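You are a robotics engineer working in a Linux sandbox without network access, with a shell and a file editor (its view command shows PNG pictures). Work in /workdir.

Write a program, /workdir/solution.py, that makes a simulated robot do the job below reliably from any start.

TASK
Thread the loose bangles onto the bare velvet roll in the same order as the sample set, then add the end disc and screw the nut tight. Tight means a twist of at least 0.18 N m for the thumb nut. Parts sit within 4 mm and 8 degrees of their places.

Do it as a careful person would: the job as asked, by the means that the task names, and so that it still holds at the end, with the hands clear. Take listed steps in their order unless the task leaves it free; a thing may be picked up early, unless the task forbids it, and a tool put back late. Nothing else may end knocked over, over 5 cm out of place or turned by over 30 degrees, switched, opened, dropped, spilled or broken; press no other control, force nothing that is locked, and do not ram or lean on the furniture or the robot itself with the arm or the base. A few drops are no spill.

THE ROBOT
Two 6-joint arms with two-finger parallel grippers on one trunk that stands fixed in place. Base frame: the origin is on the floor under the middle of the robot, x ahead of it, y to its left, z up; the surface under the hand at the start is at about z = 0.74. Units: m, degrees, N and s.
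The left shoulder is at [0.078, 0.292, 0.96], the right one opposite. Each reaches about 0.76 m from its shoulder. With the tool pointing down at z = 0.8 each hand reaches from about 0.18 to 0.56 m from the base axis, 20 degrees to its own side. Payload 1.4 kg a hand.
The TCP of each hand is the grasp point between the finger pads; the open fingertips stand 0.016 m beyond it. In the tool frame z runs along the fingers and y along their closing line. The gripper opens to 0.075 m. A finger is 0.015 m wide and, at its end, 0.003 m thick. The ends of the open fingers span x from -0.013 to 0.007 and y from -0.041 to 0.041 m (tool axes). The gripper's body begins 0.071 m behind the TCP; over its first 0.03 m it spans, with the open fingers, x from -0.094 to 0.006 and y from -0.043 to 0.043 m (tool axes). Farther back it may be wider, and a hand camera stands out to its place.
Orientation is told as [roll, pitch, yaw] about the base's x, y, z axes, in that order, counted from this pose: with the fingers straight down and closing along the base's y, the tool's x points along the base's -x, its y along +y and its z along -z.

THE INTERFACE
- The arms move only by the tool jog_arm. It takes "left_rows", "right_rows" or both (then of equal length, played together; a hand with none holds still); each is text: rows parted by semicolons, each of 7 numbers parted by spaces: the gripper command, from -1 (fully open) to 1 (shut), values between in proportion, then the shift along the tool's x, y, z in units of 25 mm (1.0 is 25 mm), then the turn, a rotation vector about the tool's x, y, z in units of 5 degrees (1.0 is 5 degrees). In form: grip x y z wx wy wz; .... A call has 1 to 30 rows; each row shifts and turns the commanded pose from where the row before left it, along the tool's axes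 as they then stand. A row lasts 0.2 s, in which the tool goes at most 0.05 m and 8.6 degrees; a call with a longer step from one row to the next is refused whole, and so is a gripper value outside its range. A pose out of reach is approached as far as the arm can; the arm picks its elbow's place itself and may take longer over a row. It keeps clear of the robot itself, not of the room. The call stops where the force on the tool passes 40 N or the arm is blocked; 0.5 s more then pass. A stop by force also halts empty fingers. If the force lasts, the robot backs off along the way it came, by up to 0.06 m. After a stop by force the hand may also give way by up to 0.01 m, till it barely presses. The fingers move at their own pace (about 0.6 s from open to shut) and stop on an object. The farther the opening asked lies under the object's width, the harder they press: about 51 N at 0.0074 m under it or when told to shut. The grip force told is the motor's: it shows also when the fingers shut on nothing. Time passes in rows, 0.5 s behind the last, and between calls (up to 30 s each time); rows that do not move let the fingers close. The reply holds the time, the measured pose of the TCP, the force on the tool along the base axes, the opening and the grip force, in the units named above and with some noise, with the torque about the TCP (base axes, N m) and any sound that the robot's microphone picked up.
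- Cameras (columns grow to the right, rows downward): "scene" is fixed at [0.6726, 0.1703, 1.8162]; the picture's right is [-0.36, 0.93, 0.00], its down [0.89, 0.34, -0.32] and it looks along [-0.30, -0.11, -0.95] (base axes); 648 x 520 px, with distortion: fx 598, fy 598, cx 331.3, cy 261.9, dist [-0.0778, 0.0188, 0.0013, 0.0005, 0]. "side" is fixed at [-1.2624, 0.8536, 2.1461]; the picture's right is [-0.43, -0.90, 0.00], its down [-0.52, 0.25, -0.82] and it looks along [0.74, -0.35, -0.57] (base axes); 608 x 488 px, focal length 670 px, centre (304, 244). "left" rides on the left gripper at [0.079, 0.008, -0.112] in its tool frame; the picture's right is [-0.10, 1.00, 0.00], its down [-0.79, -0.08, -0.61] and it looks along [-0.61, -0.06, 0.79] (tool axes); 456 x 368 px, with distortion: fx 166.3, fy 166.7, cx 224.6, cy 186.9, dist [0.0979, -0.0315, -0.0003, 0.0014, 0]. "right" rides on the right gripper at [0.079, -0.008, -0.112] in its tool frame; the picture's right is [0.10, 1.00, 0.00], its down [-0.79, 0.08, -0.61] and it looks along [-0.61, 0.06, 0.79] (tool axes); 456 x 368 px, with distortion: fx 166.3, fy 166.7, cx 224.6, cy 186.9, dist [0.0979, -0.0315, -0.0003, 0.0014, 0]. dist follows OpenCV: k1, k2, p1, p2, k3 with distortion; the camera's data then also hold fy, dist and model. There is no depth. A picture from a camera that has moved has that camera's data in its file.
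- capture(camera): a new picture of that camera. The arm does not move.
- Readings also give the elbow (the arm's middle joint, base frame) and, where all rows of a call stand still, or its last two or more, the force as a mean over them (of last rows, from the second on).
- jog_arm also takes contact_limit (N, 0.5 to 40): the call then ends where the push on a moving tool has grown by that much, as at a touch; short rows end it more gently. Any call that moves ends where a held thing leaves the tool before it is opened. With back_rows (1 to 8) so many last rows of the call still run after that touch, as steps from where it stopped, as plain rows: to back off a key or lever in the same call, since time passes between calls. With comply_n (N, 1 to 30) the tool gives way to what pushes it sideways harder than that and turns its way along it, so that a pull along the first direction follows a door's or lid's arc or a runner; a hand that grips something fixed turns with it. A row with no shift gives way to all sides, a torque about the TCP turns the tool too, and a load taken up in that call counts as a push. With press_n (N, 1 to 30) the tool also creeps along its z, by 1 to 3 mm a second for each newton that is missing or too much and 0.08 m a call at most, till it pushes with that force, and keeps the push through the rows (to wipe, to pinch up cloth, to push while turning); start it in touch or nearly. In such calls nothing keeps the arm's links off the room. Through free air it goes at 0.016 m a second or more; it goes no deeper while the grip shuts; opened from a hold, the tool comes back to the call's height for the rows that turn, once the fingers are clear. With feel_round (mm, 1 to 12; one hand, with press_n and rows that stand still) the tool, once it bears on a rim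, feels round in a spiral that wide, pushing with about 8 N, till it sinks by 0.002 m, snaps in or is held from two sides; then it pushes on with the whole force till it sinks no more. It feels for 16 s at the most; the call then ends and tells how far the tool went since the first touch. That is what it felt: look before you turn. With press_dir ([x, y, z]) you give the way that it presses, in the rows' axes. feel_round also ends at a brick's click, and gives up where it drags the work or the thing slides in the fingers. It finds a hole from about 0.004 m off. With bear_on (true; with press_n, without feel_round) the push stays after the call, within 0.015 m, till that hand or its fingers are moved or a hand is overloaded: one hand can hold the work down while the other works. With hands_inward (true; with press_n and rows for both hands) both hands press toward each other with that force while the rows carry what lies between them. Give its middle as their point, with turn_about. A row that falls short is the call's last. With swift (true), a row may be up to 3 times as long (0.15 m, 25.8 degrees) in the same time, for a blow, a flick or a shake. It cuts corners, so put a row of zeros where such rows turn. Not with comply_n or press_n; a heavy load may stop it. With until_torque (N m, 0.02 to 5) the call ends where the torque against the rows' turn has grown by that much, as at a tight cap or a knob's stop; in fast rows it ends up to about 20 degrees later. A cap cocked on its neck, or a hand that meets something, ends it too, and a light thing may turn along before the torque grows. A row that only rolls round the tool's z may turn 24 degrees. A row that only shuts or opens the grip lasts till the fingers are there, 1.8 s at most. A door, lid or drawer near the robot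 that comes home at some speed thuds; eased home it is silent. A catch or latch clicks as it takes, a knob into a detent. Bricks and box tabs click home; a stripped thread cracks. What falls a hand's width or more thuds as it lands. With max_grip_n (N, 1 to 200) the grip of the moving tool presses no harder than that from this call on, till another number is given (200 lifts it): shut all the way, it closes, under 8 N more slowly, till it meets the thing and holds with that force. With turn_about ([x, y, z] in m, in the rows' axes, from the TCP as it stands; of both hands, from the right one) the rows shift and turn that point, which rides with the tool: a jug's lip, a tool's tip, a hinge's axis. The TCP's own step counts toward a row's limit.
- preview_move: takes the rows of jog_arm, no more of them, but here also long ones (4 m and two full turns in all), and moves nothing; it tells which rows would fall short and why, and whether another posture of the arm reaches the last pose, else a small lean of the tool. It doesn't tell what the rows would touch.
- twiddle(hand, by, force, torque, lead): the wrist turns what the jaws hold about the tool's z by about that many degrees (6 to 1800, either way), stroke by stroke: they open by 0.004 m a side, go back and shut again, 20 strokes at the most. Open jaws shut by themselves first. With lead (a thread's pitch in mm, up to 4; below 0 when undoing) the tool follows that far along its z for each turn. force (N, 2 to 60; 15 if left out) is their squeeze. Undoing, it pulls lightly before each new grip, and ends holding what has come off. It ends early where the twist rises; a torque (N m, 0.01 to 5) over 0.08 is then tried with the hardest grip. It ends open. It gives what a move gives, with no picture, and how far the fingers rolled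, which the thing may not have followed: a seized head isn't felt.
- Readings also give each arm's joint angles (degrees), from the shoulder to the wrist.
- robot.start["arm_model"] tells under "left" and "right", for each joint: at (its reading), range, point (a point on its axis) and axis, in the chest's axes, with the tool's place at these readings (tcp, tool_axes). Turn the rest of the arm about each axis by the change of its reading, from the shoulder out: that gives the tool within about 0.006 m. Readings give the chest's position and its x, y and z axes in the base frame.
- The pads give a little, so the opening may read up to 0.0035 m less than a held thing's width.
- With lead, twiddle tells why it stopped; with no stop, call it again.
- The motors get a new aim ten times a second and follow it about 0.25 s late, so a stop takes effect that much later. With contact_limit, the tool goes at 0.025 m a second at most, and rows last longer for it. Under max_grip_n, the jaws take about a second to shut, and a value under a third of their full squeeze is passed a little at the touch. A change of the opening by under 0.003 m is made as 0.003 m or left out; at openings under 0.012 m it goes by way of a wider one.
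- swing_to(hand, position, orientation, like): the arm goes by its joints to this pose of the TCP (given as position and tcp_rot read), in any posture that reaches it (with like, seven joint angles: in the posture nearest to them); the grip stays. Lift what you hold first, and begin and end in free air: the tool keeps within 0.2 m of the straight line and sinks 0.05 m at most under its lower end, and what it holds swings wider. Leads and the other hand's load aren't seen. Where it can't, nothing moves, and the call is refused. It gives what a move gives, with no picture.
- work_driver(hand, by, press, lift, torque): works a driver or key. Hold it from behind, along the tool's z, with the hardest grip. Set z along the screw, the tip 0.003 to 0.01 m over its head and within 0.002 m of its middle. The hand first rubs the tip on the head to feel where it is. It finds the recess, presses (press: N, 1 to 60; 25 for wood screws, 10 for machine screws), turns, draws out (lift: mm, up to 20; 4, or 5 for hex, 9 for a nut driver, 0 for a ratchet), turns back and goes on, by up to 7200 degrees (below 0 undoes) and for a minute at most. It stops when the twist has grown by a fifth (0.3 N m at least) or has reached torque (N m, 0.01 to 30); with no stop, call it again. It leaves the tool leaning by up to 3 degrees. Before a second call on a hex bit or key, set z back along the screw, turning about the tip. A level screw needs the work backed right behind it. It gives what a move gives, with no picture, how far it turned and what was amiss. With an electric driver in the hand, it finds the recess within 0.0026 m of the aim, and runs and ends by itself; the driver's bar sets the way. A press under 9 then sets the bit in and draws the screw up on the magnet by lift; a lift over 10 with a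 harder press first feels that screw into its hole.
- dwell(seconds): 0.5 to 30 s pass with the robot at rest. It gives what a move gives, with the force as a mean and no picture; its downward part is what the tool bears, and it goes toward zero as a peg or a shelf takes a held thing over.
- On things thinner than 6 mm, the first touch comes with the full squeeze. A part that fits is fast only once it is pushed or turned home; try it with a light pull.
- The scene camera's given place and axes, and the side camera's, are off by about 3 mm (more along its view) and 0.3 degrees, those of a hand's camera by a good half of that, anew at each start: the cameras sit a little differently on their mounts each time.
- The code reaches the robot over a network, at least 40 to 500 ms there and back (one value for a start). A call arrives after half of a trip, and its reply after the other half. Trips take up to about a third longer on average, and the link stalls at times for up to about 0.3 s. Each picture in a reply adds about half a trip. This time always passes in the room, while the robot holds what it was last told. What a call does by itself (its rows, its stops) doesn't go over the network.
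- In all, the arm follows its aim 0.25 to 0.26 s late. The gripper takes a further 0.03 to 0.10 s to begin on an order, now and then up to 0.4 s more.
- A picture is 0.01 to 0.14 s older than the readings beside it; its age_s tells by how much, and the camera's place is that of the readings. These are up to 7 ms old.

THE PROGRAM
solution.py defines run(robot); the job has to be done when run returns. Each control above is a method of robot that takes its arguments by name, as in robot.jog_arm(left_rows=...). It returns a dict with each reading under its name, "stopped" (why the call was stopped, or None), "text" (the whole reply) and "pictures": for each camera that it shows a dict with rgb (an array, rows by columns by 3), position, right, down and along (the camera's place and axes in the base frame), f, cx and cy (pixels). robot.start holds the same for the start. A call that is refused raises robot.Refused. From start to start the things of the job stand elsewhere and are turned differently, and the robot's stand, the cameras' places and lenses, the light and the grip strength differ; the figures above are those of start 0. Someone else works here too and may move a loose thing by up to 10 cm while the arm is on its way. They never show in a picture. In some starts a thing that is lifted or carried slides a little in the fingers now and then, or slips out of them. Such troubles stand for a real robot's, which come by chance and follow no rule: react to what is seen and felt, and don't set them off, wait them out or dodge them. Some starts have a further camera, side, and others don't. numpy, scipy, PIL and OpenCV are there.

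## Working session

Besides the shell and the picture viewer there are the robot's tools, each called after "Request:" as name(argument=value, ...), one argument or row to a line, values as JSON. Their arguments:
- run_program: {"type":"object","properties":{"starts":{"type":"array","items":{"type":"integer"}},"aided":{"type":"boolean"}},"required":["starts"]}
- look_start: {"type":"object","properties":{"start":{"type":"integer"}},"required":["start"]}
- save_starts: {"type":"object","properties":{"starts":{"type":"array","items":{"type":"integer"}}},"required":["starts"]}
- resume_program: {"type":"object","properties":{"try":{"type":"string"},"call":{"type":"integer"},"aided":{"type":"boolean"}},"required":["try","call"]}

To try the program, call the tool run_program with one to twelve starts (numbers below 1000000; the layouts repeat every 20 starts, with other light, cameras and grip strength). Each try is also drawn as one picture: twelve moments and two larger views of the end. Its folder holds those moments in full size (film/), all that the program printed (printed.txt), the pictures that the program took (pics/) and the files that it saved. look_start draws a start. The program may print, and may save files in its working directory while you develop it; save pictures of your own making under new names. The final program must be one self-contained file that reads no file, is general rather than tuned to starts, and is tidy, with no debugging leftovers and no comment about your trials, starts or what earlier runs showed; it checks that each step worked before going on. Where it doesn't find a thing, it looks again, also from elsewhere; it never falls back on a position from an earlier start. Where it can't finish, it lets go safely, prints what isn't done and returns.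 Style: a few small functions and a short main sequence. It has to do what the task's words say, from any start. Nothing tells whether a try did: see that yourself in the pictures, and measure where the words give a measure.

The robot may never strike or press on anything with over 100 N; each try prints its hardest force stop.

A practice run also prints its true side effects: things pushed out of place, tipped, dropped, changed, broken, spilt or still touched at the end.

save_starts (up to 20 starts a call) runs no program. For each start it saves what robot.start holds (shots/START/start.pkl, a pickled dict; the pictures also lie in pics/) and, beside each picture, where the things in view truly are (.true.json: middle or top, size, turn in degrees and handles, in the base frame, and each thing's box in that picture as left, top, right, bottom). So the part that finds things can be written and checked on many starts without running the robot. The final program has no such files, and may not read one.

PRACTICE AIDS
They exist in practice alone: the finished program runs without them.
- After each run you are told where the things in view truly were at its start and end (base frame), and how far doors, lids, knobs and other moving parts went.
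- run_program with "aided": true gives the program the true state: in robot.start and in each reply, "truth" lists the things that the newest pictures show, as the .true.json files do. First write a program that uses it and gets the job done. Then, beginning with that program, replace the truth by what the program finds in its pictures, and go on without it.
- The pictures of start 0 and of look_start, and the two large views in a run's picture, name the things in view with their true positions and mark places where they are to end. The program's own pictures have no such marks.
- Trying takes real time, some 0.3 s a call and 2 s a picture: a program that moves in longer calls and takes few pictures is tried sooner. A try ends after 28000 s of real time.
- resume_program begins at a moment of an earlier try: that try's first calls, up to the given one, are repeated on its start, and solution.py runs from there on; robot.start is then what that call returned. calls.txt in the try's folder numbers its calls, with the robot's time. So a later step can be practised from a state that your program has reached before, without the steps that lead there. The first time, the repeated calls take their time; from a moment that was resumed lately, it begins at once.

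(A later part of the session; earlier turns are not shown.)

```bash
cd /workdir; cat src/50_arm.py
```

```text
# ---------------------------------------------------------------- arms

OPEN = 0.075
TRAVEL = 1.0  # height at which the hands pass over everything
LAG = np.array([0.001, -0.0015, -0.006])  # the aim's usual lead over a settled hand: outward, sideways and up
RUN_UP = np.array([1.5, -2.5, -2.5, 3.0, 0, 0]) * np.array([1, 1, 0.6, 0.3, 0.1, 0, 0])[:, None] ** [1.5, 1, 1, 1, 1, 1]  # degrees, by rows


Held = namedtuple("Held", "kind centre lean")  # a part's middle in the tool's frame, and the lean at which it is level


class Setback(Exception):
    """A step did not work, and may be tried again."""


class Arm:
    """One arm. Joint angles are as the motors read them; places and axes are true ones."""

    def __init__(self, robot, side, world):
        self.robot, self.side, self.world = robot, side, world
        self.out = 1 if side == "left" else -1
        self.slot = np.arange(len(DOUBT)) + len(DOUBT) * (side == "right")
        self.chain = Chain(robot.start["arm_model"][side], np.array(robot.start["chest position"]))
        self.read(robot.start)
        (p, R), (eye, axes) = self.chain.pose(self.q), camera_pose(robot.start["pictures"][side])
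        self.mount = R.T @ (eye - p), R.T @ axes
        self.aim, self.gap = self.q, OPEN
        self.lag, self.settled = LAG, 0
        self.held = None
        self.other, self.parked = None, False

    def read(self, reply):
        self.reply = {key[len(self.side) + 1:]: value for key, value in reply.items() if key.startswith(self.side)}
        roll, pitch, yaw = self.reply["tcp_rot"]
        self.q = self.chain.angles(np.array(self.reply["position"]), tool_axes(yaw, -pitch, roll))

    def offsets(self, q, errors):
        reach = (apart(self.chain.pose(q)[0], self.chain.shoulder) - 0.35) / 0.15
        return errors[..., :6] + errors[..., 6:8] @ np.eye(6)[1:3] * reach[..., None]

    def true(self, q, errors=None):
        errors = self.world.state[self.slot] if errors is None else errors
        p, R = self.chain.pose(q + self.offsets(q, errors))
        return p + errors[..., 8:11], R

    def camera(self, q, errors=None):
        errors = self.world.state[self.slot] if errors is None else errors
        p, R = self.true(q, errors)
        return p + apply(R, self.mount[0] + errors[..., 11:14]), R @ self.mount[1] @ turn(errors[..., 14:17])

    def angles(self, p, R):
        errors = self.world.state[self.slot]
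        q = self.chain.angles(p - errors[8:11], R)
        return q - self.offsets(np.nan_to_num(q) - errors[:6], errors)

    def picture(self):
        return dict(self.robot.capture(camera=self.side)["pictures"][self.side], gap=self.reply["finger_gap"])

    def look(self):
        return View(self.picture(), self)

    def send(self, aims, **options):
        """Run through joint aims, in rows short enough for jog_arm; returns why it stopped, if it did."""
        aims = np.vstack([self.aim, aims]).clip(self.chain.low + 0.2, self.chain.high - 0.2)
        if np.isnan(aims).any():
            raise Setback("a pose is out of reach")
        counts = (abs(np.diff(aims, axis=0)) @ [1.5, 1.3, 1.2, 1, 1, 1] / 8.2).astype(int) + 1
        aims = np.vstack([self.aim] + [np.linspace(a, b, n + 1)[1:] for a, b, n in zip(aims, aims[1:], counts)])
        p, R = self.chain.pose(aims[:31])
        back = R[:-1].transpose(0, 2, 1)
        rows = np.column_stack([np.full(len(back), 1 - 2 * self.gap / OPEN), apply(back, np.diff(p, axis=0)) / 0.025,
                                Rotation.from_matrix(back @ R[1:]).as_rotvec(degrees=True) / 5])
        text = ";".join(" ".join(f"{value:.5f}" for value in row) for row in rows)
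        reply = self.robot.jog_arm(**{self.side + "_rows": text}, **options)
        self.read(reply)
        stopped, done = reply["stopped"], len(rows)
        if not stopped and "out of reach" in reply["text"]:  # the robot has cut its aim short
            stopped = "it would meet the robot or leave its reach"
            self.renew(self.q)
        self.aim = self.q if stopped else aims[done]
        if stopped and "left the tool" in stopped:  # a light grip is also told as lost; the next picture settles it
            stopped, done = None, np.linalg.norm(aims[:done] - self.q, axis=1).argmin()
        return stopped or (self.send(aims[done + 1:], **options) if done + 1 < len(aims) else None)

    def renew(self, aim):
        """Tell the robot the aim outright, in free air; rows are only steps, and a stop may have shifted them."""
        p, R = self.chain.pose(aim)
        angles = Rotation.from_matrix(R @ tool_axes(0, 0)).as_euler("xyz", degrees=True)
        with contextlib.suppress(self.robot.Refused):
            self.read(self.robot.swing_to(hand=self.side, position=p.tolist(), orientation=angles.tolist(), like=self.reply["joint angles"]))

    def follow(self, aims):
        stopped = self.send(aims)
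        if stopped:
            raise Setback(f"the {self.side} arm stopped: {stopped}")

    def settle(self, p, R, within=1.0, level=0.15):
        """Come down onto a pose with a run-up in each joint, so that friction leaves about the same lag as last time.

        It is done again till the hand is `within` so far of it; a miss in height counts by the share `level`.
        """
        facing = turn(UP, heading(p - self.chain.shoulder))
        for _ in range(6):
            self.follow(self.angles(p + facing @ self.lag, R) + RUN_UP)
            here, axes = self.true(self.q)
            miss = p + R @ GRIP - here - axes @ GRIP
            self.settled += 1
            self.lag = (self.lag + miss @ facing * max(0.3, 0.8 / self.settled ** 0.5)).clip(LAG - 0.009, LAG + 0.009)
            dbg('settle', self, miss)
            if np.linalg.norm(miss * [1, 1, level]) < within:
                break

    def sink(self, depth):
        """Go on straight down from a settled pose; returns how far the hand went."""
        p, R = self.true(self.q)
        self.follow(self.aim - self.angles(p, R) + self.angles(p - np.linspace(0, depth, 7)[1:, None] * UP, R))
        return p[2] - self.true(self.q)[0][2]

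    def slide(self, by):
        """Shift the hand along a straight line."""
        p, R = self.true(self.q)
        self.follow(self.angles(p + np.linspace(0, 1, 5)[1:, None] * by, R))

    def grip(self, *gaps):
        """The fingers overshoot a long step, so a gentle grip is made in several."""
        for self.gap in gaps:
            self.send([self.aim] * 2)

    def column(self, p, R):
        """Joint angles from a pose straight up to the height of travel, leaning outward as far as the reach needs."""
        rise = np.maximum(TRAVEL - p[..., 2], 0)[..., None, None] * np.linspace(0, 1, 7)[:, None]
        tips = turn(np.cross(unit((p - self.chain.shoulder) * [1, 1, 0]), UP)[..., None, :], np.arange(0, 60, 2.5))
        q = self.angles(p[..., None, None, :] + rise[..., None] * UP, (tips @ R[..., None, :, :])[..., None, :, :, :])
        least = np.argmax(self.chain.margin(q) > 2, axis=-1)
        return np.take_along_axis(q, least[..., None, None], axis=-2)[..., 0, :]

    def visit(self, p, R, alone=True):
        """Up, across and down to a pose; as a rule once the other arm is out of the way."""
        if alone and not self.other.parked:
            self.other.park()
        self.parked, self.settled, self.lag = False, 0, self.lag.clip(LAG - 0.004, LAG + 0.004)
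        here, axes = self.true(self.q)
        if np.linalg.norm(p - here) < 0.02 and Rotation.from_matrix(axes.T @ R).magnitude() < 0.3:
            return self.follow([self.angles(p, R)])
        down = self.column(p, R)[::-1]
        self.follow(np.vstack([self.column(here, axes)[6 * (here[2] > TRAVEL - 0.015):], down[0]]))
        self.renew(self.aim)
        if p[2] < TRAVEL:
            self.follow(down[1:])

    def park(self):
        rest = self.angles(np.array([0.23, 0.45 * self.out, 1.14]), tool_axes(30 * self.out, 45))
        self.follow(np.vstack([self.column(*self.true(self.q)), rest]))
        self.parked = True


# ---------------------------------------------------------------- planning

GRIP = np.array([0.001, 0, 0.012])  # the point of the tool that goes onto a part's axis
TIPS = np.array([[0.007, 0, 0.016], [-0.009, 0, 0.016]])  # the corners of the fingers' ends
FINGER = [(-0.009, 0.0395, 0.012, 0.004), (0.003, 0.0395, 0.012, 0.004), (-0.02, 0.044, -0.01, 0.009), (0, 0.044, -0.01, 0.008),
          (-0.04, 0.046, -0.03, 0.01), (-0.005, 0.046, -0.035, 0.012), (-0.075, 0.05, -0.06, 0.016),
          (-0.04, 0.05, -0.06, 0.016), (-0.005, 0.05, -0.06, 0.016), (-0.07, 0.02, -0.098, 0.028), (-0.02, 0.02, -0.098, 0.028)]
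HAND = np.array([(x, side * y, z, r) for x, y, z, r in FINGER for side in (1, -1)]
                + [(0.04, 0, -0.12, 0.025), (0.085, 0, -0.12, 0.022), (-0.044, 0, -0.166, 0.045)])  # balls that fill the hand
HOVER = 0.04
STEP = 12  # degrees of the nut's turn between two readings of the twist
YAWS, LEANS = np.arange(-100.0, 101, 10), np.append(np.arange(-20.0, 36, 4), np.arange(36, 70, 6))


def hand_balls(arm, q, errors=None):
    """Centres and radii of balls that fill the hand, the wrist and the forearm at joint angles `q`."""
    q = np.nan_to_num(q)
    p, R = arm.true(q, errors)
    wrist = p + apply(R, arm.chain.wrist)
    elbow, end, read = arm.chain.joints(q)
    links = [wrist + apply(R @ turn(UP, -q[..., 5]), -0.055 * X)] + [wrist - read + end + (elbow - end) * t for t in (0, 0.25, 0.5)]
    centres = [p[..., None, :] + HAND[:, :3] @ np.swapaxes(R, -1, -2), np.stack(links, -2)]
    return np.concatenate(centres, axis=-2), np.append(HAND[:, 3], [0.04, 0.036, 0.032, 0.032])


def beside(points, place, radius, top):
    """Distance from an upright cylinder."""
    return np.maximum(apart(points, place) - radius, points[..., 2] - top)


def from_robot(arm, points):
    """Distance from the robot's platform and from the arm's own base."""
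    return np.minimum(np.linalg.norm((abs(points) - PLATFORM).clip(0), axis=-1), beside(points, arm.chain.shoulder, 0.06, 1.02))


def from_stands(world, points, skip):
    """Distance from the roll, the sample set and its card."""
    gaps = [beside(points, thing.place, 0.056, BOARD + BASE_TOP) + 0.008 for thing in world.stands.values()]
    gaps += [beside(points, thing.place, 0.031, BOARD + 0.193) for thing in world.stands.values() if thing is not skip]
    gaps += [beside(points, world.stands["sample"].place + [-0.062, y, 0], 0.012, BOARD + 0.045) + 0.008 for y in (-0.025, 0, 0.025)]
    return np.min(gaps, axis=0)


def clearance(arm, q, skip=None):
    """Room round the hand at joint angles `q`: to what is fixed or tall, and to the loose parts.

    The robot keeps clear of itself by its readings, so the hand needs room where it is read to be, too.
    The room to both sides of the work is not known, and the arm stays out of it.
    """
    (balls, radii), read = hand_balls(arm, q), hand_balls(arm, q, 0 * DOUBT)[0]
    fixed = [from_robot(arm, balls), from_robot(arm, read) - 0.007, from_stands(arm.world, balls, skip),
             balls[..., 2] - BOARD + (radii < 0.02), np.maximum(0.55, abs(balls[..., :1, 1] + balls[..., 1:2, 1]) / 2 + 0.14) - abs(balls[..., 1])]
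    loose = [beside(balls, thing.place, SHAPES[thing.kind].corner[:, 0].max(), thing.place[2] + 0.015)
             for thing in arm.world.things if thing is not skip]
    return [(np.min(gaps + [balls[..., 0] * 0 + 1], axis=0) - radii).min(-1) for gaps in (fixed, loose)]


def merit(arm, p, R, skip=None, rise=HOVER):
    """How good these poses are, to be reached from straight above; far below zero where they will not do."""
    q = np.concatenate([arm.angles(p, R)[..., None, :], arm.column(p + rise * UP, R)], axis=-2)
    margin = np.minimum(arm.chain.margin(q[..., 0, :]), arm.chain.margin(arm.angles(p + rise * UP, R)))
    fixed, loose = (gaps.min(-1) for gaps in clearance(arm, q, skip))
    value = np.minimum(margin, 12) / 12 + np.minimum(fixed, 0.025) * 100 + np.minimum(loose, 0.008) * 200 - abs(q[..., 0, 5]) / 150
    return value - 100 * ((margin < 2.5) | (arm.chain.margin(q).min(-1) < 1) | (fixed < 0.002))


def hidden(arm, p, R, centre, skip):
    """The share of a part that the platform or a stand hides from the camera of a hand hovering over it."""
    eye, rim = (p + HOVER * UP + apply(R, arm.mount[0]))[..., None, None, :], centre + 0.028 * circle(6)[:, None]
    rays = rim + (eye - rim) * np.linspace(0.15, 0.9, 10)[:, None]
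    return (np.minimum(from_robot(arm, rays), from_stands(arm.world, rays, skip)) < 0.001).any(-1).mean(-1)


def holding(kind, centre, axis, R):
    """Where the tool stands when it holds a part, with the fingertips just off the ground."""
    slope = abs(R[..., 2, 1]) * 0.01
    up = dict(ruby=0.004, nut=0.002).get(kind, -0.0005) + slope - HEIGHT[kind] / 2 - (axis @ R @ (TIPS - GRIP).T).min(-1)
    return centre - apply(R, GRIP) + up[..., None] * axis


def standing(point, R):
    """Where the tool stands when its fingertips are just down to a point's height, on both sides of it."""
    return point - apply(R, [0.003, 0, 0.016]) * [1, 1, 0] - (R[..., 2, :] @ TIPS.T).min(-1)[..., None] * UP


def grasps(arm, kind, centre, axis=UP, skip=None, rise=HOVER, blocked=()):
    """For each lean, the best orientation in which to hold a part at this place, and its merit.

    The fingers close level; above all on a bangle that hangs on the roll, which would else be pressed against it.
    """
    R = frame(axis) @ tool_axes(heading(centre - arm.chain.shoulder) + YAWS, LEANS[:, None])
    p = holding(kind, centre, axis, R)
    value = merit(arm, p, R, skip, rise) - 6 * hidden(arm, p, R, centre, skip) - (20 if centre[2] > BOARD + 0.1 else 2) * abs(R[..., 2, 1])
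    value -= sum(25 * (R[..., 1] @ line) ** 8 for line in blocked)
    return R[np.arange(len(R)), value.argmax(1)], value.max(1)


def plan_pick(arms, thing):
    """Merit, arm and orientation for taking a part; if at all possible such that this hand can put it on the roll."""
    kind, roll, options = thing.kind, thing.world.stands["roll"], []
    for arm in arms:
        R, here = grasps(arm, kind, thing.place, thing.axis, roll if thing.place[2] > BOARD + 0.1 else thing, blocked=thing.blocked)
        there = grasps(arm, kind, roll.place + (STUD_TOP - 0.04 * (kind in BANGLES)) * UP, UP, roll, 0.05)[1]
        value = here + np.where((there > -50) & (abs(LEANS - 16) <= 16), there, -20) - abs(LEANS - 16) / 20 - (LEANS - 32).clip(0) / 4
        options.append((value.max(), arm, R[value.argmax()]))
    return max(options, key=lambda option: option[0])


def plan_carry(arm, centre, lean, skip=None, rise=HOVER):
    """Merit and yaw for holding the part in the hand at this place."""
    yaws = heading(centre - arm.chain.shoulder) + YAWS
    R = tool_axes(yaws, lean)
    p = centre - apply(R, arm.held.centre)
    value = merit(arm, p, R, skip, rise) - 6 * hidden(arm, p, R, centre, skip)
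    return value.max(), yaws[value.argmax()]


def plan_watch(arm, p, R):
    """Merit and pose for the other hand, to see the top of the roll across this hand's line of sight."""
    other, top = arm.other, arm.world.stands["roll"].place + ROLL_TOP * UP
    axes = tool_axes(heading(top - other.chain.shoulder) + YAWS, 28.0)
    backs = np.arange(0.12, 0.26, 0.02)[:, None]
    places = top + 0.07 * UP - backs[..., None] * unit(axes[..., 2] * [1, 1, 0])
    axes = np.broadcast_to(axes, (*places.shape, 3))
    mine, radii = hand_balls(arm, arm.angles(p + np.array([0, 0.03, 0.06])[:, None] * UP, R))
    theirs = hand_balls(other, other.angles(places, axes))[0][..., None, None, :]
    gap = (np.linalg.norm(theirs - mine, axis=-1) - radii - radii[:, None, None]).min((-1, -2, -3))
    across = abs(unit(axes[..., 2] * [1, 1, 0]) @ R[:, 1])
    value = merit(other, places, axes, rise=0) + 6 * across - 15 * backs - 100 * ((gap < 0.035) | (across < 0.6))
    value -= 3 * hidden(other, places - HOVER * UP, axes, top - 0.1 * UP, arm.world.stands["roll"])
    best = np.unravel_index(value.argmax(), value.shape)
    return value[best], places[best], axes[best]


def plan_nudge(arms, top, way):
    """Merit, arm and orientation for standing the fingertips on the roll's top, to open along about this way."""
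    options = []
    for arm in arms:
        R = tool_axes(heading(top - arm.chain.shoulder) + YAWS, LEANS[abs(LEANS - 20) <= 12][:, None]).reshape(-1, 3, 3)
        value = merit(arm, standing(top - 0.012 * UP, R), R, arm.world.stands["roll"]) + 10 * abs(R[..., 1] @ way) - 3 * R[:, 2, 2]
        options.append((value.max(), arm, R[value.argmax()]))
    return max(options, key=lambda option: option[0])


def plan_strokes(arms, nut):
    """Arm and orientations, in clockwise steps, of a wide stroke round the nut."""
    options = []
    for arm in arms:
        for lean in LEANS[abs(LEANS - 16) <= 16]:
            R = tool_axes(heading(nut - arm.chain.shoulder) + np.arange(96, -97, -STEP), lean)
            value = merit(arm, holding("nut", nut, UP, R), R, arm.world.stands["roll"], 0.01)
            options += [(count + value[first:first + count].min() - lean / 8, arm, R[first:first + count])
                        for count in range(4, 11) for first in range(len(R) - count + 1)]
    return max(options, key=lambda option: option[0])
```

```bash
cd /workdir; cat src/60_job.py
```

```text
# ---------------------------------------------------------------- finding things

TOUR = [(0.27, 0.39, 10), (0.45, 0.39, 75), (0.40, 0.39, -40), (0.47, 0.25, -80),
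        (0.36, 0.24, 35), (0.27, 0.20, -10), (0.44, 0.08, -95), (0.27, 0.04, -15)]


def tour(arms):
    """Pictures from all over the table."""
    shots, shift = [], next(arms[0].world.shifts)
    for arm in sorted(arms, key=lambda arm: arm.parked):
        for x, y, yaw in TOUR:
            place = np.array([x + 0.02 * shift, arm.out * (y - 0.04 * abs(shift)), TRAVEL])
            arm.visit(place, tool_axes(arm.out * (yaw + 12 * shift), 0))
            shots.append((arm.picture(), arm))
    return shots


def calibrate(world, shots):
    """Learn the arms' errors from the coloured bangles, which show plainly even in a wrongly placed picture."""
    for view in itertools.starmap(View, shots):
        sights = [sight for sight in loose_parts(view, ["green"]) if sight.kind in HUES and sight.quality > 0.68]
        world.take_in(view, world.match(sights, 0.1))
    world.things.clear()


def map_stands(world, shots):
    for kind in sorted({"roll", "sample"} - set(world.stands)):
        seen = []
        for view in itertools.starmap(View, shots):
            view.screens = []
            sights = [recognise_stand(view, kind, guess) for guess in stand_guesses(view)]
            seen += [(sight, view) for sight in sights if sight.quality > 0.45]
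        if seen:
            support = [sum(b.quality - 0.4 for b, _ in seen if apart(a.centre, b.centre) < 0.015) + a.quality for a, _ in seen]
            sight, view = seen[np.argmax(support)]
            world.stands[kind] = Thing(world, sight)
            world.take_in(view, {world.stands[kind]: sight})


def map_parts(world, shots):
    world.things.clear()
    for view in itertools.starmap(View, shots):
        world.take_in(view, world.match(loose_parts(view), 0.05))
    dbg('map', world)


def survey(arms):
    """Learn the arms' errors, and put the stands and the loose parts on the map."""
    world = arms[0].world
    for _ in range(3):
        shots = tour(arms)
        calibrate(world, shots)
        map_stands(world, shots)
        if len(world.stands) == 2:
            return map_parts(world, shots)
    raise Setback("the roll or the sample set is not in sight")


def side_views(arms, thing):
    """Poses from which a stand shows from the side, the best first."""
    lean, height, back = dict(sample=(32.0, 0.14, 0.085), roll=(28.0, 0.225, 0.07))[thing.kind]
    options = []
    for arm in arms:
        R = tool_axes(heading(thing.place - arm.chain.shoulder) + YAWS, lean)
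        p = thing.place + height * UP - back * unit(R[..., 2] * [1, 1, 0])
        values = merit(arm, p, R, rise=0) - 3 * hidden(arm, p - HOVER * UP, R, thing.place + 0.05 * UP, thing)
        options += [(value, arm, *pose) for value, *pose in zip(values, p, R) if value > -50]
    return [option[1:] for option in sorted(options, key=lambda option: -option[0])]


def find_stand(view, kind):
    """A stand as it shows in this picture; if it has been moved, the map is put right."""
    world = view.arm.world
    thing, other = world.stands[kind], world.stands["roll" if kind == "sample" else "sample"]
    view.screens = [screen for screen in view.screens if (screen[1] != thing.place).any()]
    sight = fit_stand(view, kind, thing.place, world.stack, sway=1)
    if sight.quality < 0.5:
        guesses = [guess for guess in stand_guesses(view) if apart(guess, thing.place) < 0.12 and apart(guess, other.place) > 0.08]
        sight = max([sight] + [fit_stand(view, kind, guess, world.stack) for guess in guesses], key=lambda sight: sight.quality)
    dbg('stand', view, sight, thing)
    if sight.quality < 0.4:
        raise Setback(f"the {kind} does not show")
    if apart(sight.centre, thing.place) > 0.005:
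        thing.put(sight.centre)
    return sight


def side_looks(arms, kind, watcher=None):
    """A stand as it shows from one side after another; a hand that is watching it looks first."""
    for rank in [None] * bool(watcher) + [0, 4, 8, 2, 6, 1]:
        with contextlib.suppress(Setback):
            arm = watcher
            if rank is not None:
                poses = side_views(arms, arms[0].world.stands[kind])
                if not poses:
                    return
                arm, p, R = poses[rank % len(poses)]
                arm.visit(p, R)
            view = arm.look()
            yield view, find_stand(view, kind)


def read_sample(arms):
    """The order of the sample set, once two readings agree."""
    seen = []
    for view, sample in side_looks(arms, "sample"):
        order = read_stack(view, sample)
        dbg('read', view, sample, order)
        if order and order in seen:
            return order
        seen.append(order)
    raise Setback("the sample set cannot be read")


# ---------------------------------------------------------------- taking and carrying parts

SQUEEZE = dict(disc=(0.063, 0.054), nut=(0.034, 0.023))


def inspect(arm, thing, R, least):
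    """Hover over a part and look at it and its neighbours; if it shows less well than `least`, it is taken off the map."""
    world = arm.world
    arm.visit(holding(thing.kind, thing.place, thing.axis, R) + HOVER * UP, R)
    view = arm.look()
    own = recognise_tilted(view, thing.kind, thing.place)
    sights = loose_parts(view, known=[own])
    if own.quality > least and apart(own.centre, thing.place) < 0.012 and all(apart(own.centre, s.centre) > 0.035 for s in sights):
        sights.append(own)
    pairs = world.match(sights, 0.05)
    for other, sight in pairs.items():
        if apart(other.place, sight.centre) > 0.01:
            other.put(sight.centre)
    thing.loosen(0.003)
    world.take_in(view, pairs)
    thing.checked = thing in pairs
    dbg('inspect', view, pairs.get(thing), thing)
    if not thing.checked:
        world.things.remove(thing)
    return thing.checked and pairs[thing].kind == thing.kind


def candidates(world, kind):
    """Parts taken to be of this kind; else those of which the map has more than the set needs."""
    surplus = Counter(thing.kind for thing in world.things) + Counter(world.stack) - Counter(world.parts)
    return ([thing for thing in world.things if thing.kind == kind]
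            or [thing for thing in world.things if surplus[thing.kind] and not thing.checked])


def find_part(arms, kind):
    """A part of this kind, seen from close by; where the map has none, the table is searched anew."""
    world = arms[0].world
    for search in (False, True):
        if search:
            map_parts(world, tour(arms))
        for _ in range(6):
            plans = [(*plan_pick(arms, thing), thing) for thing in candidates(world, kind)]
            plans = [plan for plan in plans if plan[0] > -50]
            if not plans:
                break
            _, arm, R, thing = max(plans, key=lambda plan: plan[0] + 10 * min(plan[3].votes[kind], 0.3))
            if inspect(arm, thing, R, 0.35) and thing.kind == kind:
                return thing
    raise Setback(f"no {kind} part is found within reach")


def pick(arms, thing):
    """Take a part from outside with a light grip, and lift it; returns the arm that holds it."""
    world, kind = thing.world, thing.kind
    value, arm, R = plan_pick(arms, thing)
    if value < -50:
        raise Setback(f"the {kind} part is out of reach")
    tilt = frame(thing.axis).T @ R
    arm.visit(holding(kind, thing.place, thing.axis, R) + HOVER * UP, R)
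    for rise, within in ((HEIGHT[kind] + 0.012, 0.005), (0.006, 1), (0, 0.002)):
        R = frame(thing.axis) @ tilt
        arm.settle(holding(kind, thing.place, thing.axis, R) + rise * thing.axis, R, within)
        view = arm.look()
        sight = Sight(kind, *fit(view, SHAPES[kind], thing.place, thing.axis, slack=0.005, sway=1 if kind == "nut" else 5))
        dbg('track', view, sight, thing)
        if sight.quality < 0.33 or apart(sight.centre, thing.place) > 0.008:
            if thing in world.things:
                inspect(arm, thing, R, 0.5)
            raise Setback(f"the {kind} part is not where it was")
        thing.loosen(0.001)
        world.take_in(view, {thing: sight})
    dbg('grip', arm, thing)
    p, R = view.tool
    if np.linalg.norm((p - holding(kind, thing.place, thing.axis, R)) * [0.7, 0.7, 1]) > 0.005:
        thing.blocked.append(R[:, 1])
        raise Setback(f"the hand does not get to the {kind} part")
    arm.held = Held(kind, R.T @ (thing.place - p) * [1, 0, 1], np.degrees(np.arcsin(-R[:, 0] @ thing.axis)))
    arm.grip(*SQUEEZE.get(kind, (0.0655, 0.0618, 0.0582)))
    world.vacated += [thing.place] * (thing in world.things)
    arm.slide(HOVER * UP)
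    see_held(arm, arm.look())
    world.things = [other for other in world.things if other is not thing]
    return arm


def held_part(arm, shift=0.0, tip=0.0):
    """Shape, middle and axis of the part in the hand; a bangle gives in the grip."""
    (p, R), (kind, centre, lean) = arm.true(arm.q), arm.held
    shape = SHAPES[kind].squeezed(R[:, 1], min(1, arm.reply["finger_gap"] / 0.062) if kind in BANGLES else 1)
    return shape, p + R @ (centre + shift), R @ tool_axes(0, lean + tip)[2]


def see_held(arm, view):
    """Measure how the part sits in the fingers, and return its middle; the nut is too small to show its tilt."""
    (p, R), kind = arm.true(arm.q), arm.held.kind
    sway, tips = (0.5, [0]) if kind == "nut" else (3, [-15, 0, 15])
    fits = [fit(view, *held_part(arm), slack=0.003, sway=sway)]
    if fits[0][2] < 0.5:
        shifts = 0.004 * X, -0.004 * X, 0.004 * UP
        fits += [fit(view, *held_part(arm, shift, tip), slack=0.005, sway=3 * sway) for shift in shifts for tip in tips]
    middle, axis, quality = max(fits, key=lambda found: found[2])
    dbg('held', view, Sight(kind, middle, axis, quality), arm)
    if quality < 0.35 or kind in SQUEEZE and view.gap < arm.gap + 0.0017:
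        raise Setback(f"the {kind} part is not in the fingers")
    arm.held = Held(kind, R.T @ (middle - p), arm.held.lean if kind == "nut" else np.degrees(np.arcsin(-R[:, 0] @ axis)))
    return middle


def let_go(arm):
    arm.grip(OPEN)
    arm.held = None
    arm.follow(arm.column(*arm.true(arm.q)))


def free_spots(world):
    """Clear places on the board, between the roll and the parts that lie on it; nearest to the robot's middle first."""
    roll = world.stands["roll"].place
    ends = [thing.place for thing in world.things + [world.stands["sample"]]] + world.vacated
    spots = np.array([roll + (end - roll) * share for end in ends for share in np.linspace(0.3, 1, 8)])
    room = np.min([apart(spots, thing.place) - (0.08 if thing.kind in HEIGHT else 0.12)
                   for thing in world.things + list(world.stands.values())], axis=0)
    spots = spots[room > 0] * [1, 1, 0] + BOARD * UP
    return spots[np.argsort(apart(spots, np.array([0.33, 0, 0])))]


def set_down(arm):
    """Lay the part in the hand on a clear place from which it can go onto the roll, or else where it came from."""
    world, kind, lean = arm.world, arm.held.kind, np.clip(arm.held.lean, -20, 36)
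    thing = Thing(world, Sight(kind, world.vacated[-1], UP, 0))
    for spot in [*free_spots(world), world.vacated[-1]]:
        thing.put(spot)
        centre = thing.place + (0.002 + 0.03 * np.sin(np.radians(abs(arm.held.lean - lean)))) * UP
        value, yaw = plan_carry(arm, centre, lean)
        if value > -50 and (spot is world.vacated[-1] or plan_pick([arm, arm.other], thing)[0] > -5):
            R = tool_axes(yaw, lean)
            p = centre - R @ arm.held.centre
            dbg('set down', kind, arm.side, centre, lean)
            arm.visit(p + HOVER * UP, R)
            for rise in (0.015, 0.004, 0):
                arm.settle(p + rise * UP, R)
            thing.votes[kind] = 1
            world.things.append(thing)
            return let_go(arm)
    raise Setback(f"there is no clear place for the {kind} part")


# ---------------------------------------------------------------- putting parts on the roll

def stack_height(world):
    """Where the bangles on the roll end, above its foot."""
    return 0.022 + sum(HEIGHT[kind] for kind in world.stack if kind in BANGLES)


def roll_top(view, last):
    """The roll itself, without the loosely seated bangles; where its top is hidden, it keeps its last lean."""
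    world = view.arm.world
    last, sway = (last, 0.2) if last else (find_stand(view, "roll"), 1)
    view.screens = [screen for screen in view.screens if (screen[1] != world.stands["roll"].place).any()]
    if world.stack:
        high = stack_height(world) - BASE_TOP
        view.screens.append((tube(8, 33, high * 1000), last.centre + (BASE_TOP + high / 2) * last.axis, last.axis))
    shape = stand(*{"disc"} & set(world.stack))
    return Sight("roll", *fit(view, shape, last.centre, last.axis, slack=0.003, sway=sway, plain=False))


def see_across(arm, top, last):
    """The roll, and the part in this hand with its quality, as the other hand sees them; this hand sees the roll's `top` there."""
    view, (p, R) = arm.other.look(), arm.true(arm.q)
    screens, (shape, middle, axis) = view.screens, held_part(arm)
    tips = [p + R @ [-0.003, side * (arm.reply["finger_gap"] / 2 + 0.003), 0.016] for side in (1, -1)]
    view.screens = screens + [(shape, middle, axis)] + [(FINGER_SHAPE, tip, -R[:, 2]) for tip in tips]
    roll = roll_top(view, last)
    shift = roll.centre + ROLL_TOP * roll.axis - top
    view.screens = screens + [(FINGER_SHAPE, tip + shift, -R[:, 2]) for tip in tips]
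    return view, roll, Sight(arm.held.kind, *fit(view, shape, middle + shift, axis, slack=0.004, sway=2))


def sureness(view, point):
    """A camera is sure of a point only across its line of sight."""
    ray = unit(point - view.eye)
    level = unit(np.cross(ray, UP))
    return np.outer(level, level) + 0.03 * (np.eye(3) - 0.9 * np.outer(ray, ray))


def offsets(arm, watched):
    """Again and again: where the part in the hand is from the top of the roll, and whether all cameras agree on it."""
    own = other = None
    while True:
        view = arm.look()
        middle = see_held(arm, view)
        view.screens.append(held_part(arm))
        own = roll_top(view, own)
        top = own.centre + ROLL_TOP * own.axis
        miss, sure = middle - top, not watched
        across = part = None
        if watched:
            across, other, part = see_across(arm, top, other)
            sure = min(own.quality, other.quality, part.quality) > 0.3
            if sure:
                mine, theirs = sureness(view, top), sureness(across, top)
                miss = np.linalg.solve(mine + theirs, mine @ miss + theirs @ (part.centre - other.centre - ROLL_TOP * other.axis))
        dbg('lower', view, own, miss, middle - top, across, other, part, arm)
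        if own.quality < 0.3 or np.hypot(*miss[:2]) > 0.03:
            raise Setback(f"the roll is not under the {arm.held.kind} part")
        yield miss, sure


def centre_over(arm, yaw, height, within):
    """Bring the part in the hand onto the roll's axis, about this high over its top; returns how high it is.

    The other hand watches from the side, except for the nut, which the fingers hide from there.
    """
    kind, centre, lean = arm.held
    R = tool_axes(yaw, lean)
    p = arm.world.stands["roll"].place + (ROLL_TOP + height) * UP - R @ centre
    arm.visit(p + HOVER * UP, R)
    if kind != "nut":
        value, *pose = plan_watch(arm, p, R)
        dbg('watch', value, yaw, heading(pose[1][:, 2]), apart(pose[0], p))
        if value < -50:
            raise Setback("the other hand cannot watch the roll")
        arm.other.visit(*pose, alone=False)
    for step, (miss, sure) in zip(range(10), offsets(arm, kind != "nut")):
        if abs(arm.held.lean - lean) > 12:
            raise Setback(f"the {kind} part has turned in the fingers")
        misses = np.hypot(*(miss - SHIFT)[:2]) / within, abs(miss[2] - height) / 0.003, angle(held_part(arm)[2], UP) / 4
        if (sure or step > 4) and max(misses) < 1 + step / 10:
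            return miss[2]
        (here, axes), R = arm.true(arm.q), tool_axes(yaw, arm.held.lean)
        goal = here + (axes - R) @ arm.held.centre - miss + height * UP + SHIFT
        if step:
            arm.settle(goal, R, 0.0005)
        else:
            arm.settle(goal + 0.008 * UP, R, 0.002)
    raise Setback(f"the {kind} part cannot be centred over the roll")


def fetch(arms, kind):
    """Get a part into a hand that can bring it onto the roll; returns that arm and its yaw there."""
    world = arms[0].world
    roll = world.stands["roll"]
    for _ in range(3):
        caught, world.caught = world.caught, None
        arm = pick(arms, caught or find_part(arms, kind))
        value, yaw = plan_carry(arm, roll.place + (NUT_SET if kind == "nut" else ROLL_TOP) * UP, arm.held.lean, roll, 0.06)
        if value > -50 and -6 < arm.held.lean < 38:
            return arm, yaw
        set_down(arm)
    raise Setback(f"no hand can bring the {kind} part to the roll")


def put_bangle(arm, yaw):
    """Bring a bangle round the roll's bevel, from where it slides down; any touch would tip it in the fingers."""
    centre_over(arm, yaw, HEIGHT[arm.held.kind] / 2 - 0.0045, 0.0006)
    dbg('sunk', arm, 0)


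def put_disc(arm, yaw):
    """Lower the disc over the stud onto the roll."""
    for _ in range(3):
        centre_over(arm, yaw, STUD_TOP - ROLL_TOP + HEIGHT["disc"] / 2 + 0.004, 0.0006)
        sunk = arm.sink(0.024)
        dbg('sunk', arm, sunk)
        if sunk > 0.014:
            return
    raise Setback("the disc does not go over the stud")


def put_nut(arm, yaw):
    """Set the nut on the stud, where it centres itself."""
    above = centre_over(arm, yaw, NUT_SET - ROLL_TOP + 0.005, 0.0007) + ROLL_TOP - NUT_SET
    sunk = arm.sink(above + 0.001)
    dbg('sunk', arm, sunk)


def note_caught(view, sight):
    """Note a part that hangs aslant on the roll, to be taken again."""
    world = view.arm.world
    world.caught = Thing(world, sight)
    world.take_in(view, {world.caught: sight})


def nudge_down(arms, bangle, swerve):
    """Stand the fingertips inside a bangle that hangs on the roll, and spread them down the bevel to push its high side off."""
    top = arms[0].world.stands["roll"].place + ROLL_TOP * UP
    way = turn(UP, swerve) @ unit(bangle.axis * [1, 1, 0])
    value, arm, R = plan_nudge(arms, top, way)
    dbg('nudge', value, arm.side, angle(R[:, 1], way), angle(R[:, 2], -UP), angle(bangle.axis, UP))
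    if value < -50:
        raise Setback("the top of the roll is out of reach")
    arm.visit(standing(top + HOVER * UP, R), R)
    arm.grip(0.04)
    for rise in (0.025, 0.016):
        roll = find_stand(arm.look(), "roll")
        arm.settle(standing(roll.centre + (ROLL_TOP + rise) * roll.axis, R), R, 0.0012, 0.4)
    first = 0.026 if angle(bangle.axis, UP) < 29 else 0.014
    arm.grip(first)
    for arm.gap, depth in ((first, 0.019), (0.026, 0.001), (0.032, 0.001), (0.037, 0.002), (0.042, 0.003), (0.047, 0.004)):
        arm.sink(depth)
        dbg('spread', arm, roll)
    arm.slide(HOVER * UP)
    let_go(arm)


def bangle_is_on(arms, kind, watcher):
    """Has the bangle come down onto the stack? If it hangs on the roll's top, it is helped down."""
    for swerve in (0, 20, -20, 0, None):
        for view, roll in itertools.islice(side_looks(arms, "roll", watcher), 3):
            gain, bangle = stack_gain(view, roll, arms[0].world.stack, kind), on_top([(view, roll)], kind)
            dbg('caught', view, roll, bangle, kind, gain)
            if bangle.quality > 0.53 + gain.clip(0) * (0.1 if swerve == 0 else 1):
                break
            if gain > 0.04:
                return True
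        else:
            return False
        if swerve is None:
            return note_caught(view, bangle)
        watcher = None
        with contextlib.suppress(Setback):
            nudge_down(arms, bangle, swerve)
        free_hands(arms)


def disc_is_on(arms, kind, watcher):
    """Does the disc lie on the roll's top?"""
    for view, roll in itertools.islice(side_looks(arms, "roll", watcher), 3):
        disc = on_top([(view, roll)], kind)
        dbg('cap', view, roll, disc)
        if disc.quality > 0.45 and angle(disc.axis, roll.axis) < 8 and (disc.centre - roll.centre) @ roll.axis < 0.171:
            return True


def nut_height(arms, *_):
    """The height at which the nut sits upright on the stud, seen from two sides; None if it does not."""
    nut = arms[0].world.stands["roll"].place + NUT_SET * UP
    _, arm, axes = plan_strokes(arms, nut)
    looks = []
    for R in axes[[-1, 0]]:
        arm.visit(holding("nut", nut, UP, R) + 0.025 * UP, R)
        view = arm.look()
        looks.append((view, find_stand(view, "roll")))
    roll, sight = looks[-1][1], on_top(looks, "nut")
    dbg('cap', view, roll, sight)
    if sight.quality > 0.5:
        return note_caught(view, sight) if angle(sight.axis, roll.axis) > 12 else (sight.centre - roll.centre) @ roll.axis


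def free_hands(arms):
    """After a setback: lay down what a hand still holds, and open it."""
    for arm in arms:
        for _ in range(2):
            with contextlib.suppress(Setback):
                if arm.held:
                    set_down(arm)
        arm.grip(OPEN)
        arm.held = None


def add(arms, kind):
    """Put one part on the roll, and see that it is there."""
    world = arms[0].world
    put, is_on = dict(disc=(put_disc, disc_is_on), nut=(put_nut, nut_height)).get(kind, (put_bangle, bangle_is_on))
    for _ in range(9):
        at_roll, watcher = bool(world.caught), None
        try:
            arm, yaw = fetch(arms, kind)
            at_roll = True
            put(arm, yaw)
            let_go(arm)
            watcher = None if arm.other.parked else arm.other
        except Setback as reason:
            print(f"{reason}; trying again")
            free_hands(arms)
        if at_roll and is_on(arms, kind, watcher):
            world.stack += (kind,)
            return
    raise Setback(f"the {kind} part does not get onto the roll")


# ---------------------------------------------------------------- screwing the nut tight

class Strokes:
    """The strokes by which one hand turns the nut, and what they have taught about the arm."""

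    def __init__(self, arms):
        self.home = arms[0].world.stands["roll"].place
        value, self.arm, self.axes = plan_strokes(arms, self.home + NUT_HOME * UP)
        dbg('strokes', value, self.arm.side, len(self.axes), np.degrees(np.arcsin(-self.axes[0, 2, 0])))
        if value < -50:
            raise Setback("the nut is out of reach")
        self.lags = np.zeros((len(self.axes), 3)) + self.arm.lag[2] * UP  # by how much the aim leads the hand at each step
        self.idle, self.free = [], []  # the forces read with an empty hand, and the twists while the nut ran freely

    def places(self):
        """Where the tool stands at each step."""
        view = self.arm.look()
        roll = find_stand(view, "roll")
        nut = roll.centre + (NUT_HOME + 0.002) * roll.axis
        dbg('stroke', view, roll, nut)
        return holding("nut", nut, UP, self.axes)

    def rehearse(self):
        """A stroke in the air over the nut, to learn how the hand trails its aim and what the joints' friction feels like."""
        arm, places, self.idle = self.arm, self.places() + 0.016 * UP, []
        arm.settle(places[0], self.axes[0])
        for p, R, lag in zip(places, self.axes, self.lags):
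            arm.follow([arm.angles(p + lag, R)])
            here, tool = arm.true(arm.q)
            lag += 0.8 * (p + R @ GRIP - here - tool @ GRIP).clip(-0.008, 0.008)
            self.idle.append(arm.reply["force"])
            dbg('twist', arm, p, R, 0)
        dbg('nut', arm)
        arm.follow(arm.angles(places, self.axes)[::-1])

    def turn(self):
        """One clockwise stroke; has the twist risen well above the free run's?

        The roll stands loose: it is pressed onto the board, and the hand learns to give way where it pushes sideways.
        """
        arm, places = self.arm, self.places()
        arm.settle(places[0], self.axes[0], 0.0015, 0.5)
        press = -0.11 * apart(places[0], arm.chain.shoulder) ** 2 * (UP + 0.2 * unit((places[0] - arm.chain.shoulder) * [1, 1, 0]))
        arm.grip(*SQUEEZE["nut"])
        if arm.reply["finger_gap"] < arm.gap + 0.0017:
            raise Setback("the nut is not between the fingers")
        twists, rises = [], [0]
        for i, (p, R, lag, idle) in enumerate(zip(places, self.axes, self.lags, self.idle)):
            arm.follow([arm.angles(p + lag + press, R)])
            lag[:2] += 0.0004 * np.subtract(arm.reply["force"], idle)[:2].clip(-3, 3)
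            twists.append(arm.reply["torque"][2])
            rises.append(twists[i] - np.median([run[i] for run in self.free[-5:]]) if len(self.free) > 2 else 0)
            dbg('twist', arm, p, R, idle)
            tight = rises[-1] > 0.26 or min(rises[-2:]) > 0.14
            if tight:
                break
        else:
            self.free.append(twists)
        dbg('nut', arm, max(rises))
        arm.follow([arm.angles(p + lag, R)])
        arm.grip(0.05)
        arm.follow(arm.angles(places + 0.004 * UP, self.axes)[i::-1])
        return tight

    def screw_down(self):
        arm = self.arm
        arm.visit(holding("nut", arm.world.stands["roll"].place + NUT_SET * UP, UP, self.axes[0]) + 0.025 * UP, self.axes[0])
        arm.grip(0.05)
        for _ in range(0 if self.idle else 3):
            self.rehearse()
        if not any(self.turn() for _ in range(10 * 360 // STEP // (len(self.axes) - 1))):
            raise Setback("the nut does not come tight")
        dbg('tight', self)
        let_go(arm)

    def turns(self):
        return len(self.free) * (len(self.axes) - 1) * STEP / 360


def tighten(arms):
    """Turn the nut till it is down on the disc and tight; if it comes off the stud, it is put on again."""
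    world, strokes = arms[0].world, None
    for _ in range(5):
        try:
            if not strokes or apart(strokes.home, world.stands["roll"].place) > 0.025:
                strokes = Strokes(arms)
            strokes.screw_down()
            tight = True
        except Setback as reason:
            print(f"{reason}; trying again")
            tight = free_hands(arms)
        if tight and strokes.turns() > 4.5:
            return
        height = nut_height(arms)
        if not height:
            world.stack, strokes = world.stack[:-1], None
            add(arms, "nut")
        elif tight and height < (NUT_HOME + NUT_SET) / 2:
            return
    raise Setback("the nut does not come tight")


# ---------------------------------------------------------------- the job

def start_up(arms):
    """Lift both hands away from whatever stands before them, and park them."""
    for arm in arms:
        if arm.true(arm.q)[0][2] < TRAVEL - 0.01:
            arm.slide([-0.025, 0, 0.03])
        arm.park()


def run(robot):
    world = World()
    arms = [Arm(robot, side, world) for side in ("left", "right")]
    arms[0].other, arms[1].other = arms[::-1]
    try:
        start_up(arms)
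        survey(arms)
        world.parts = read_sample(arms) + ("disc", "nut")
        for kind in world.parts:
            dbg('=====', kind)
            add(arms, kind)
        tighten(arms)
        print("The set is threaded and the nut is tight.")
    except (Setback, robot.Refused) as reason:
        print(f"Not finished: {reason}. On the roll: {', '.join(world.stack) or 'nothing'}; the nut is not tight.")
        free_hands(arms)
    for arm in arms:
        with contextlib.suppress(Setback):
            arm.park()
```

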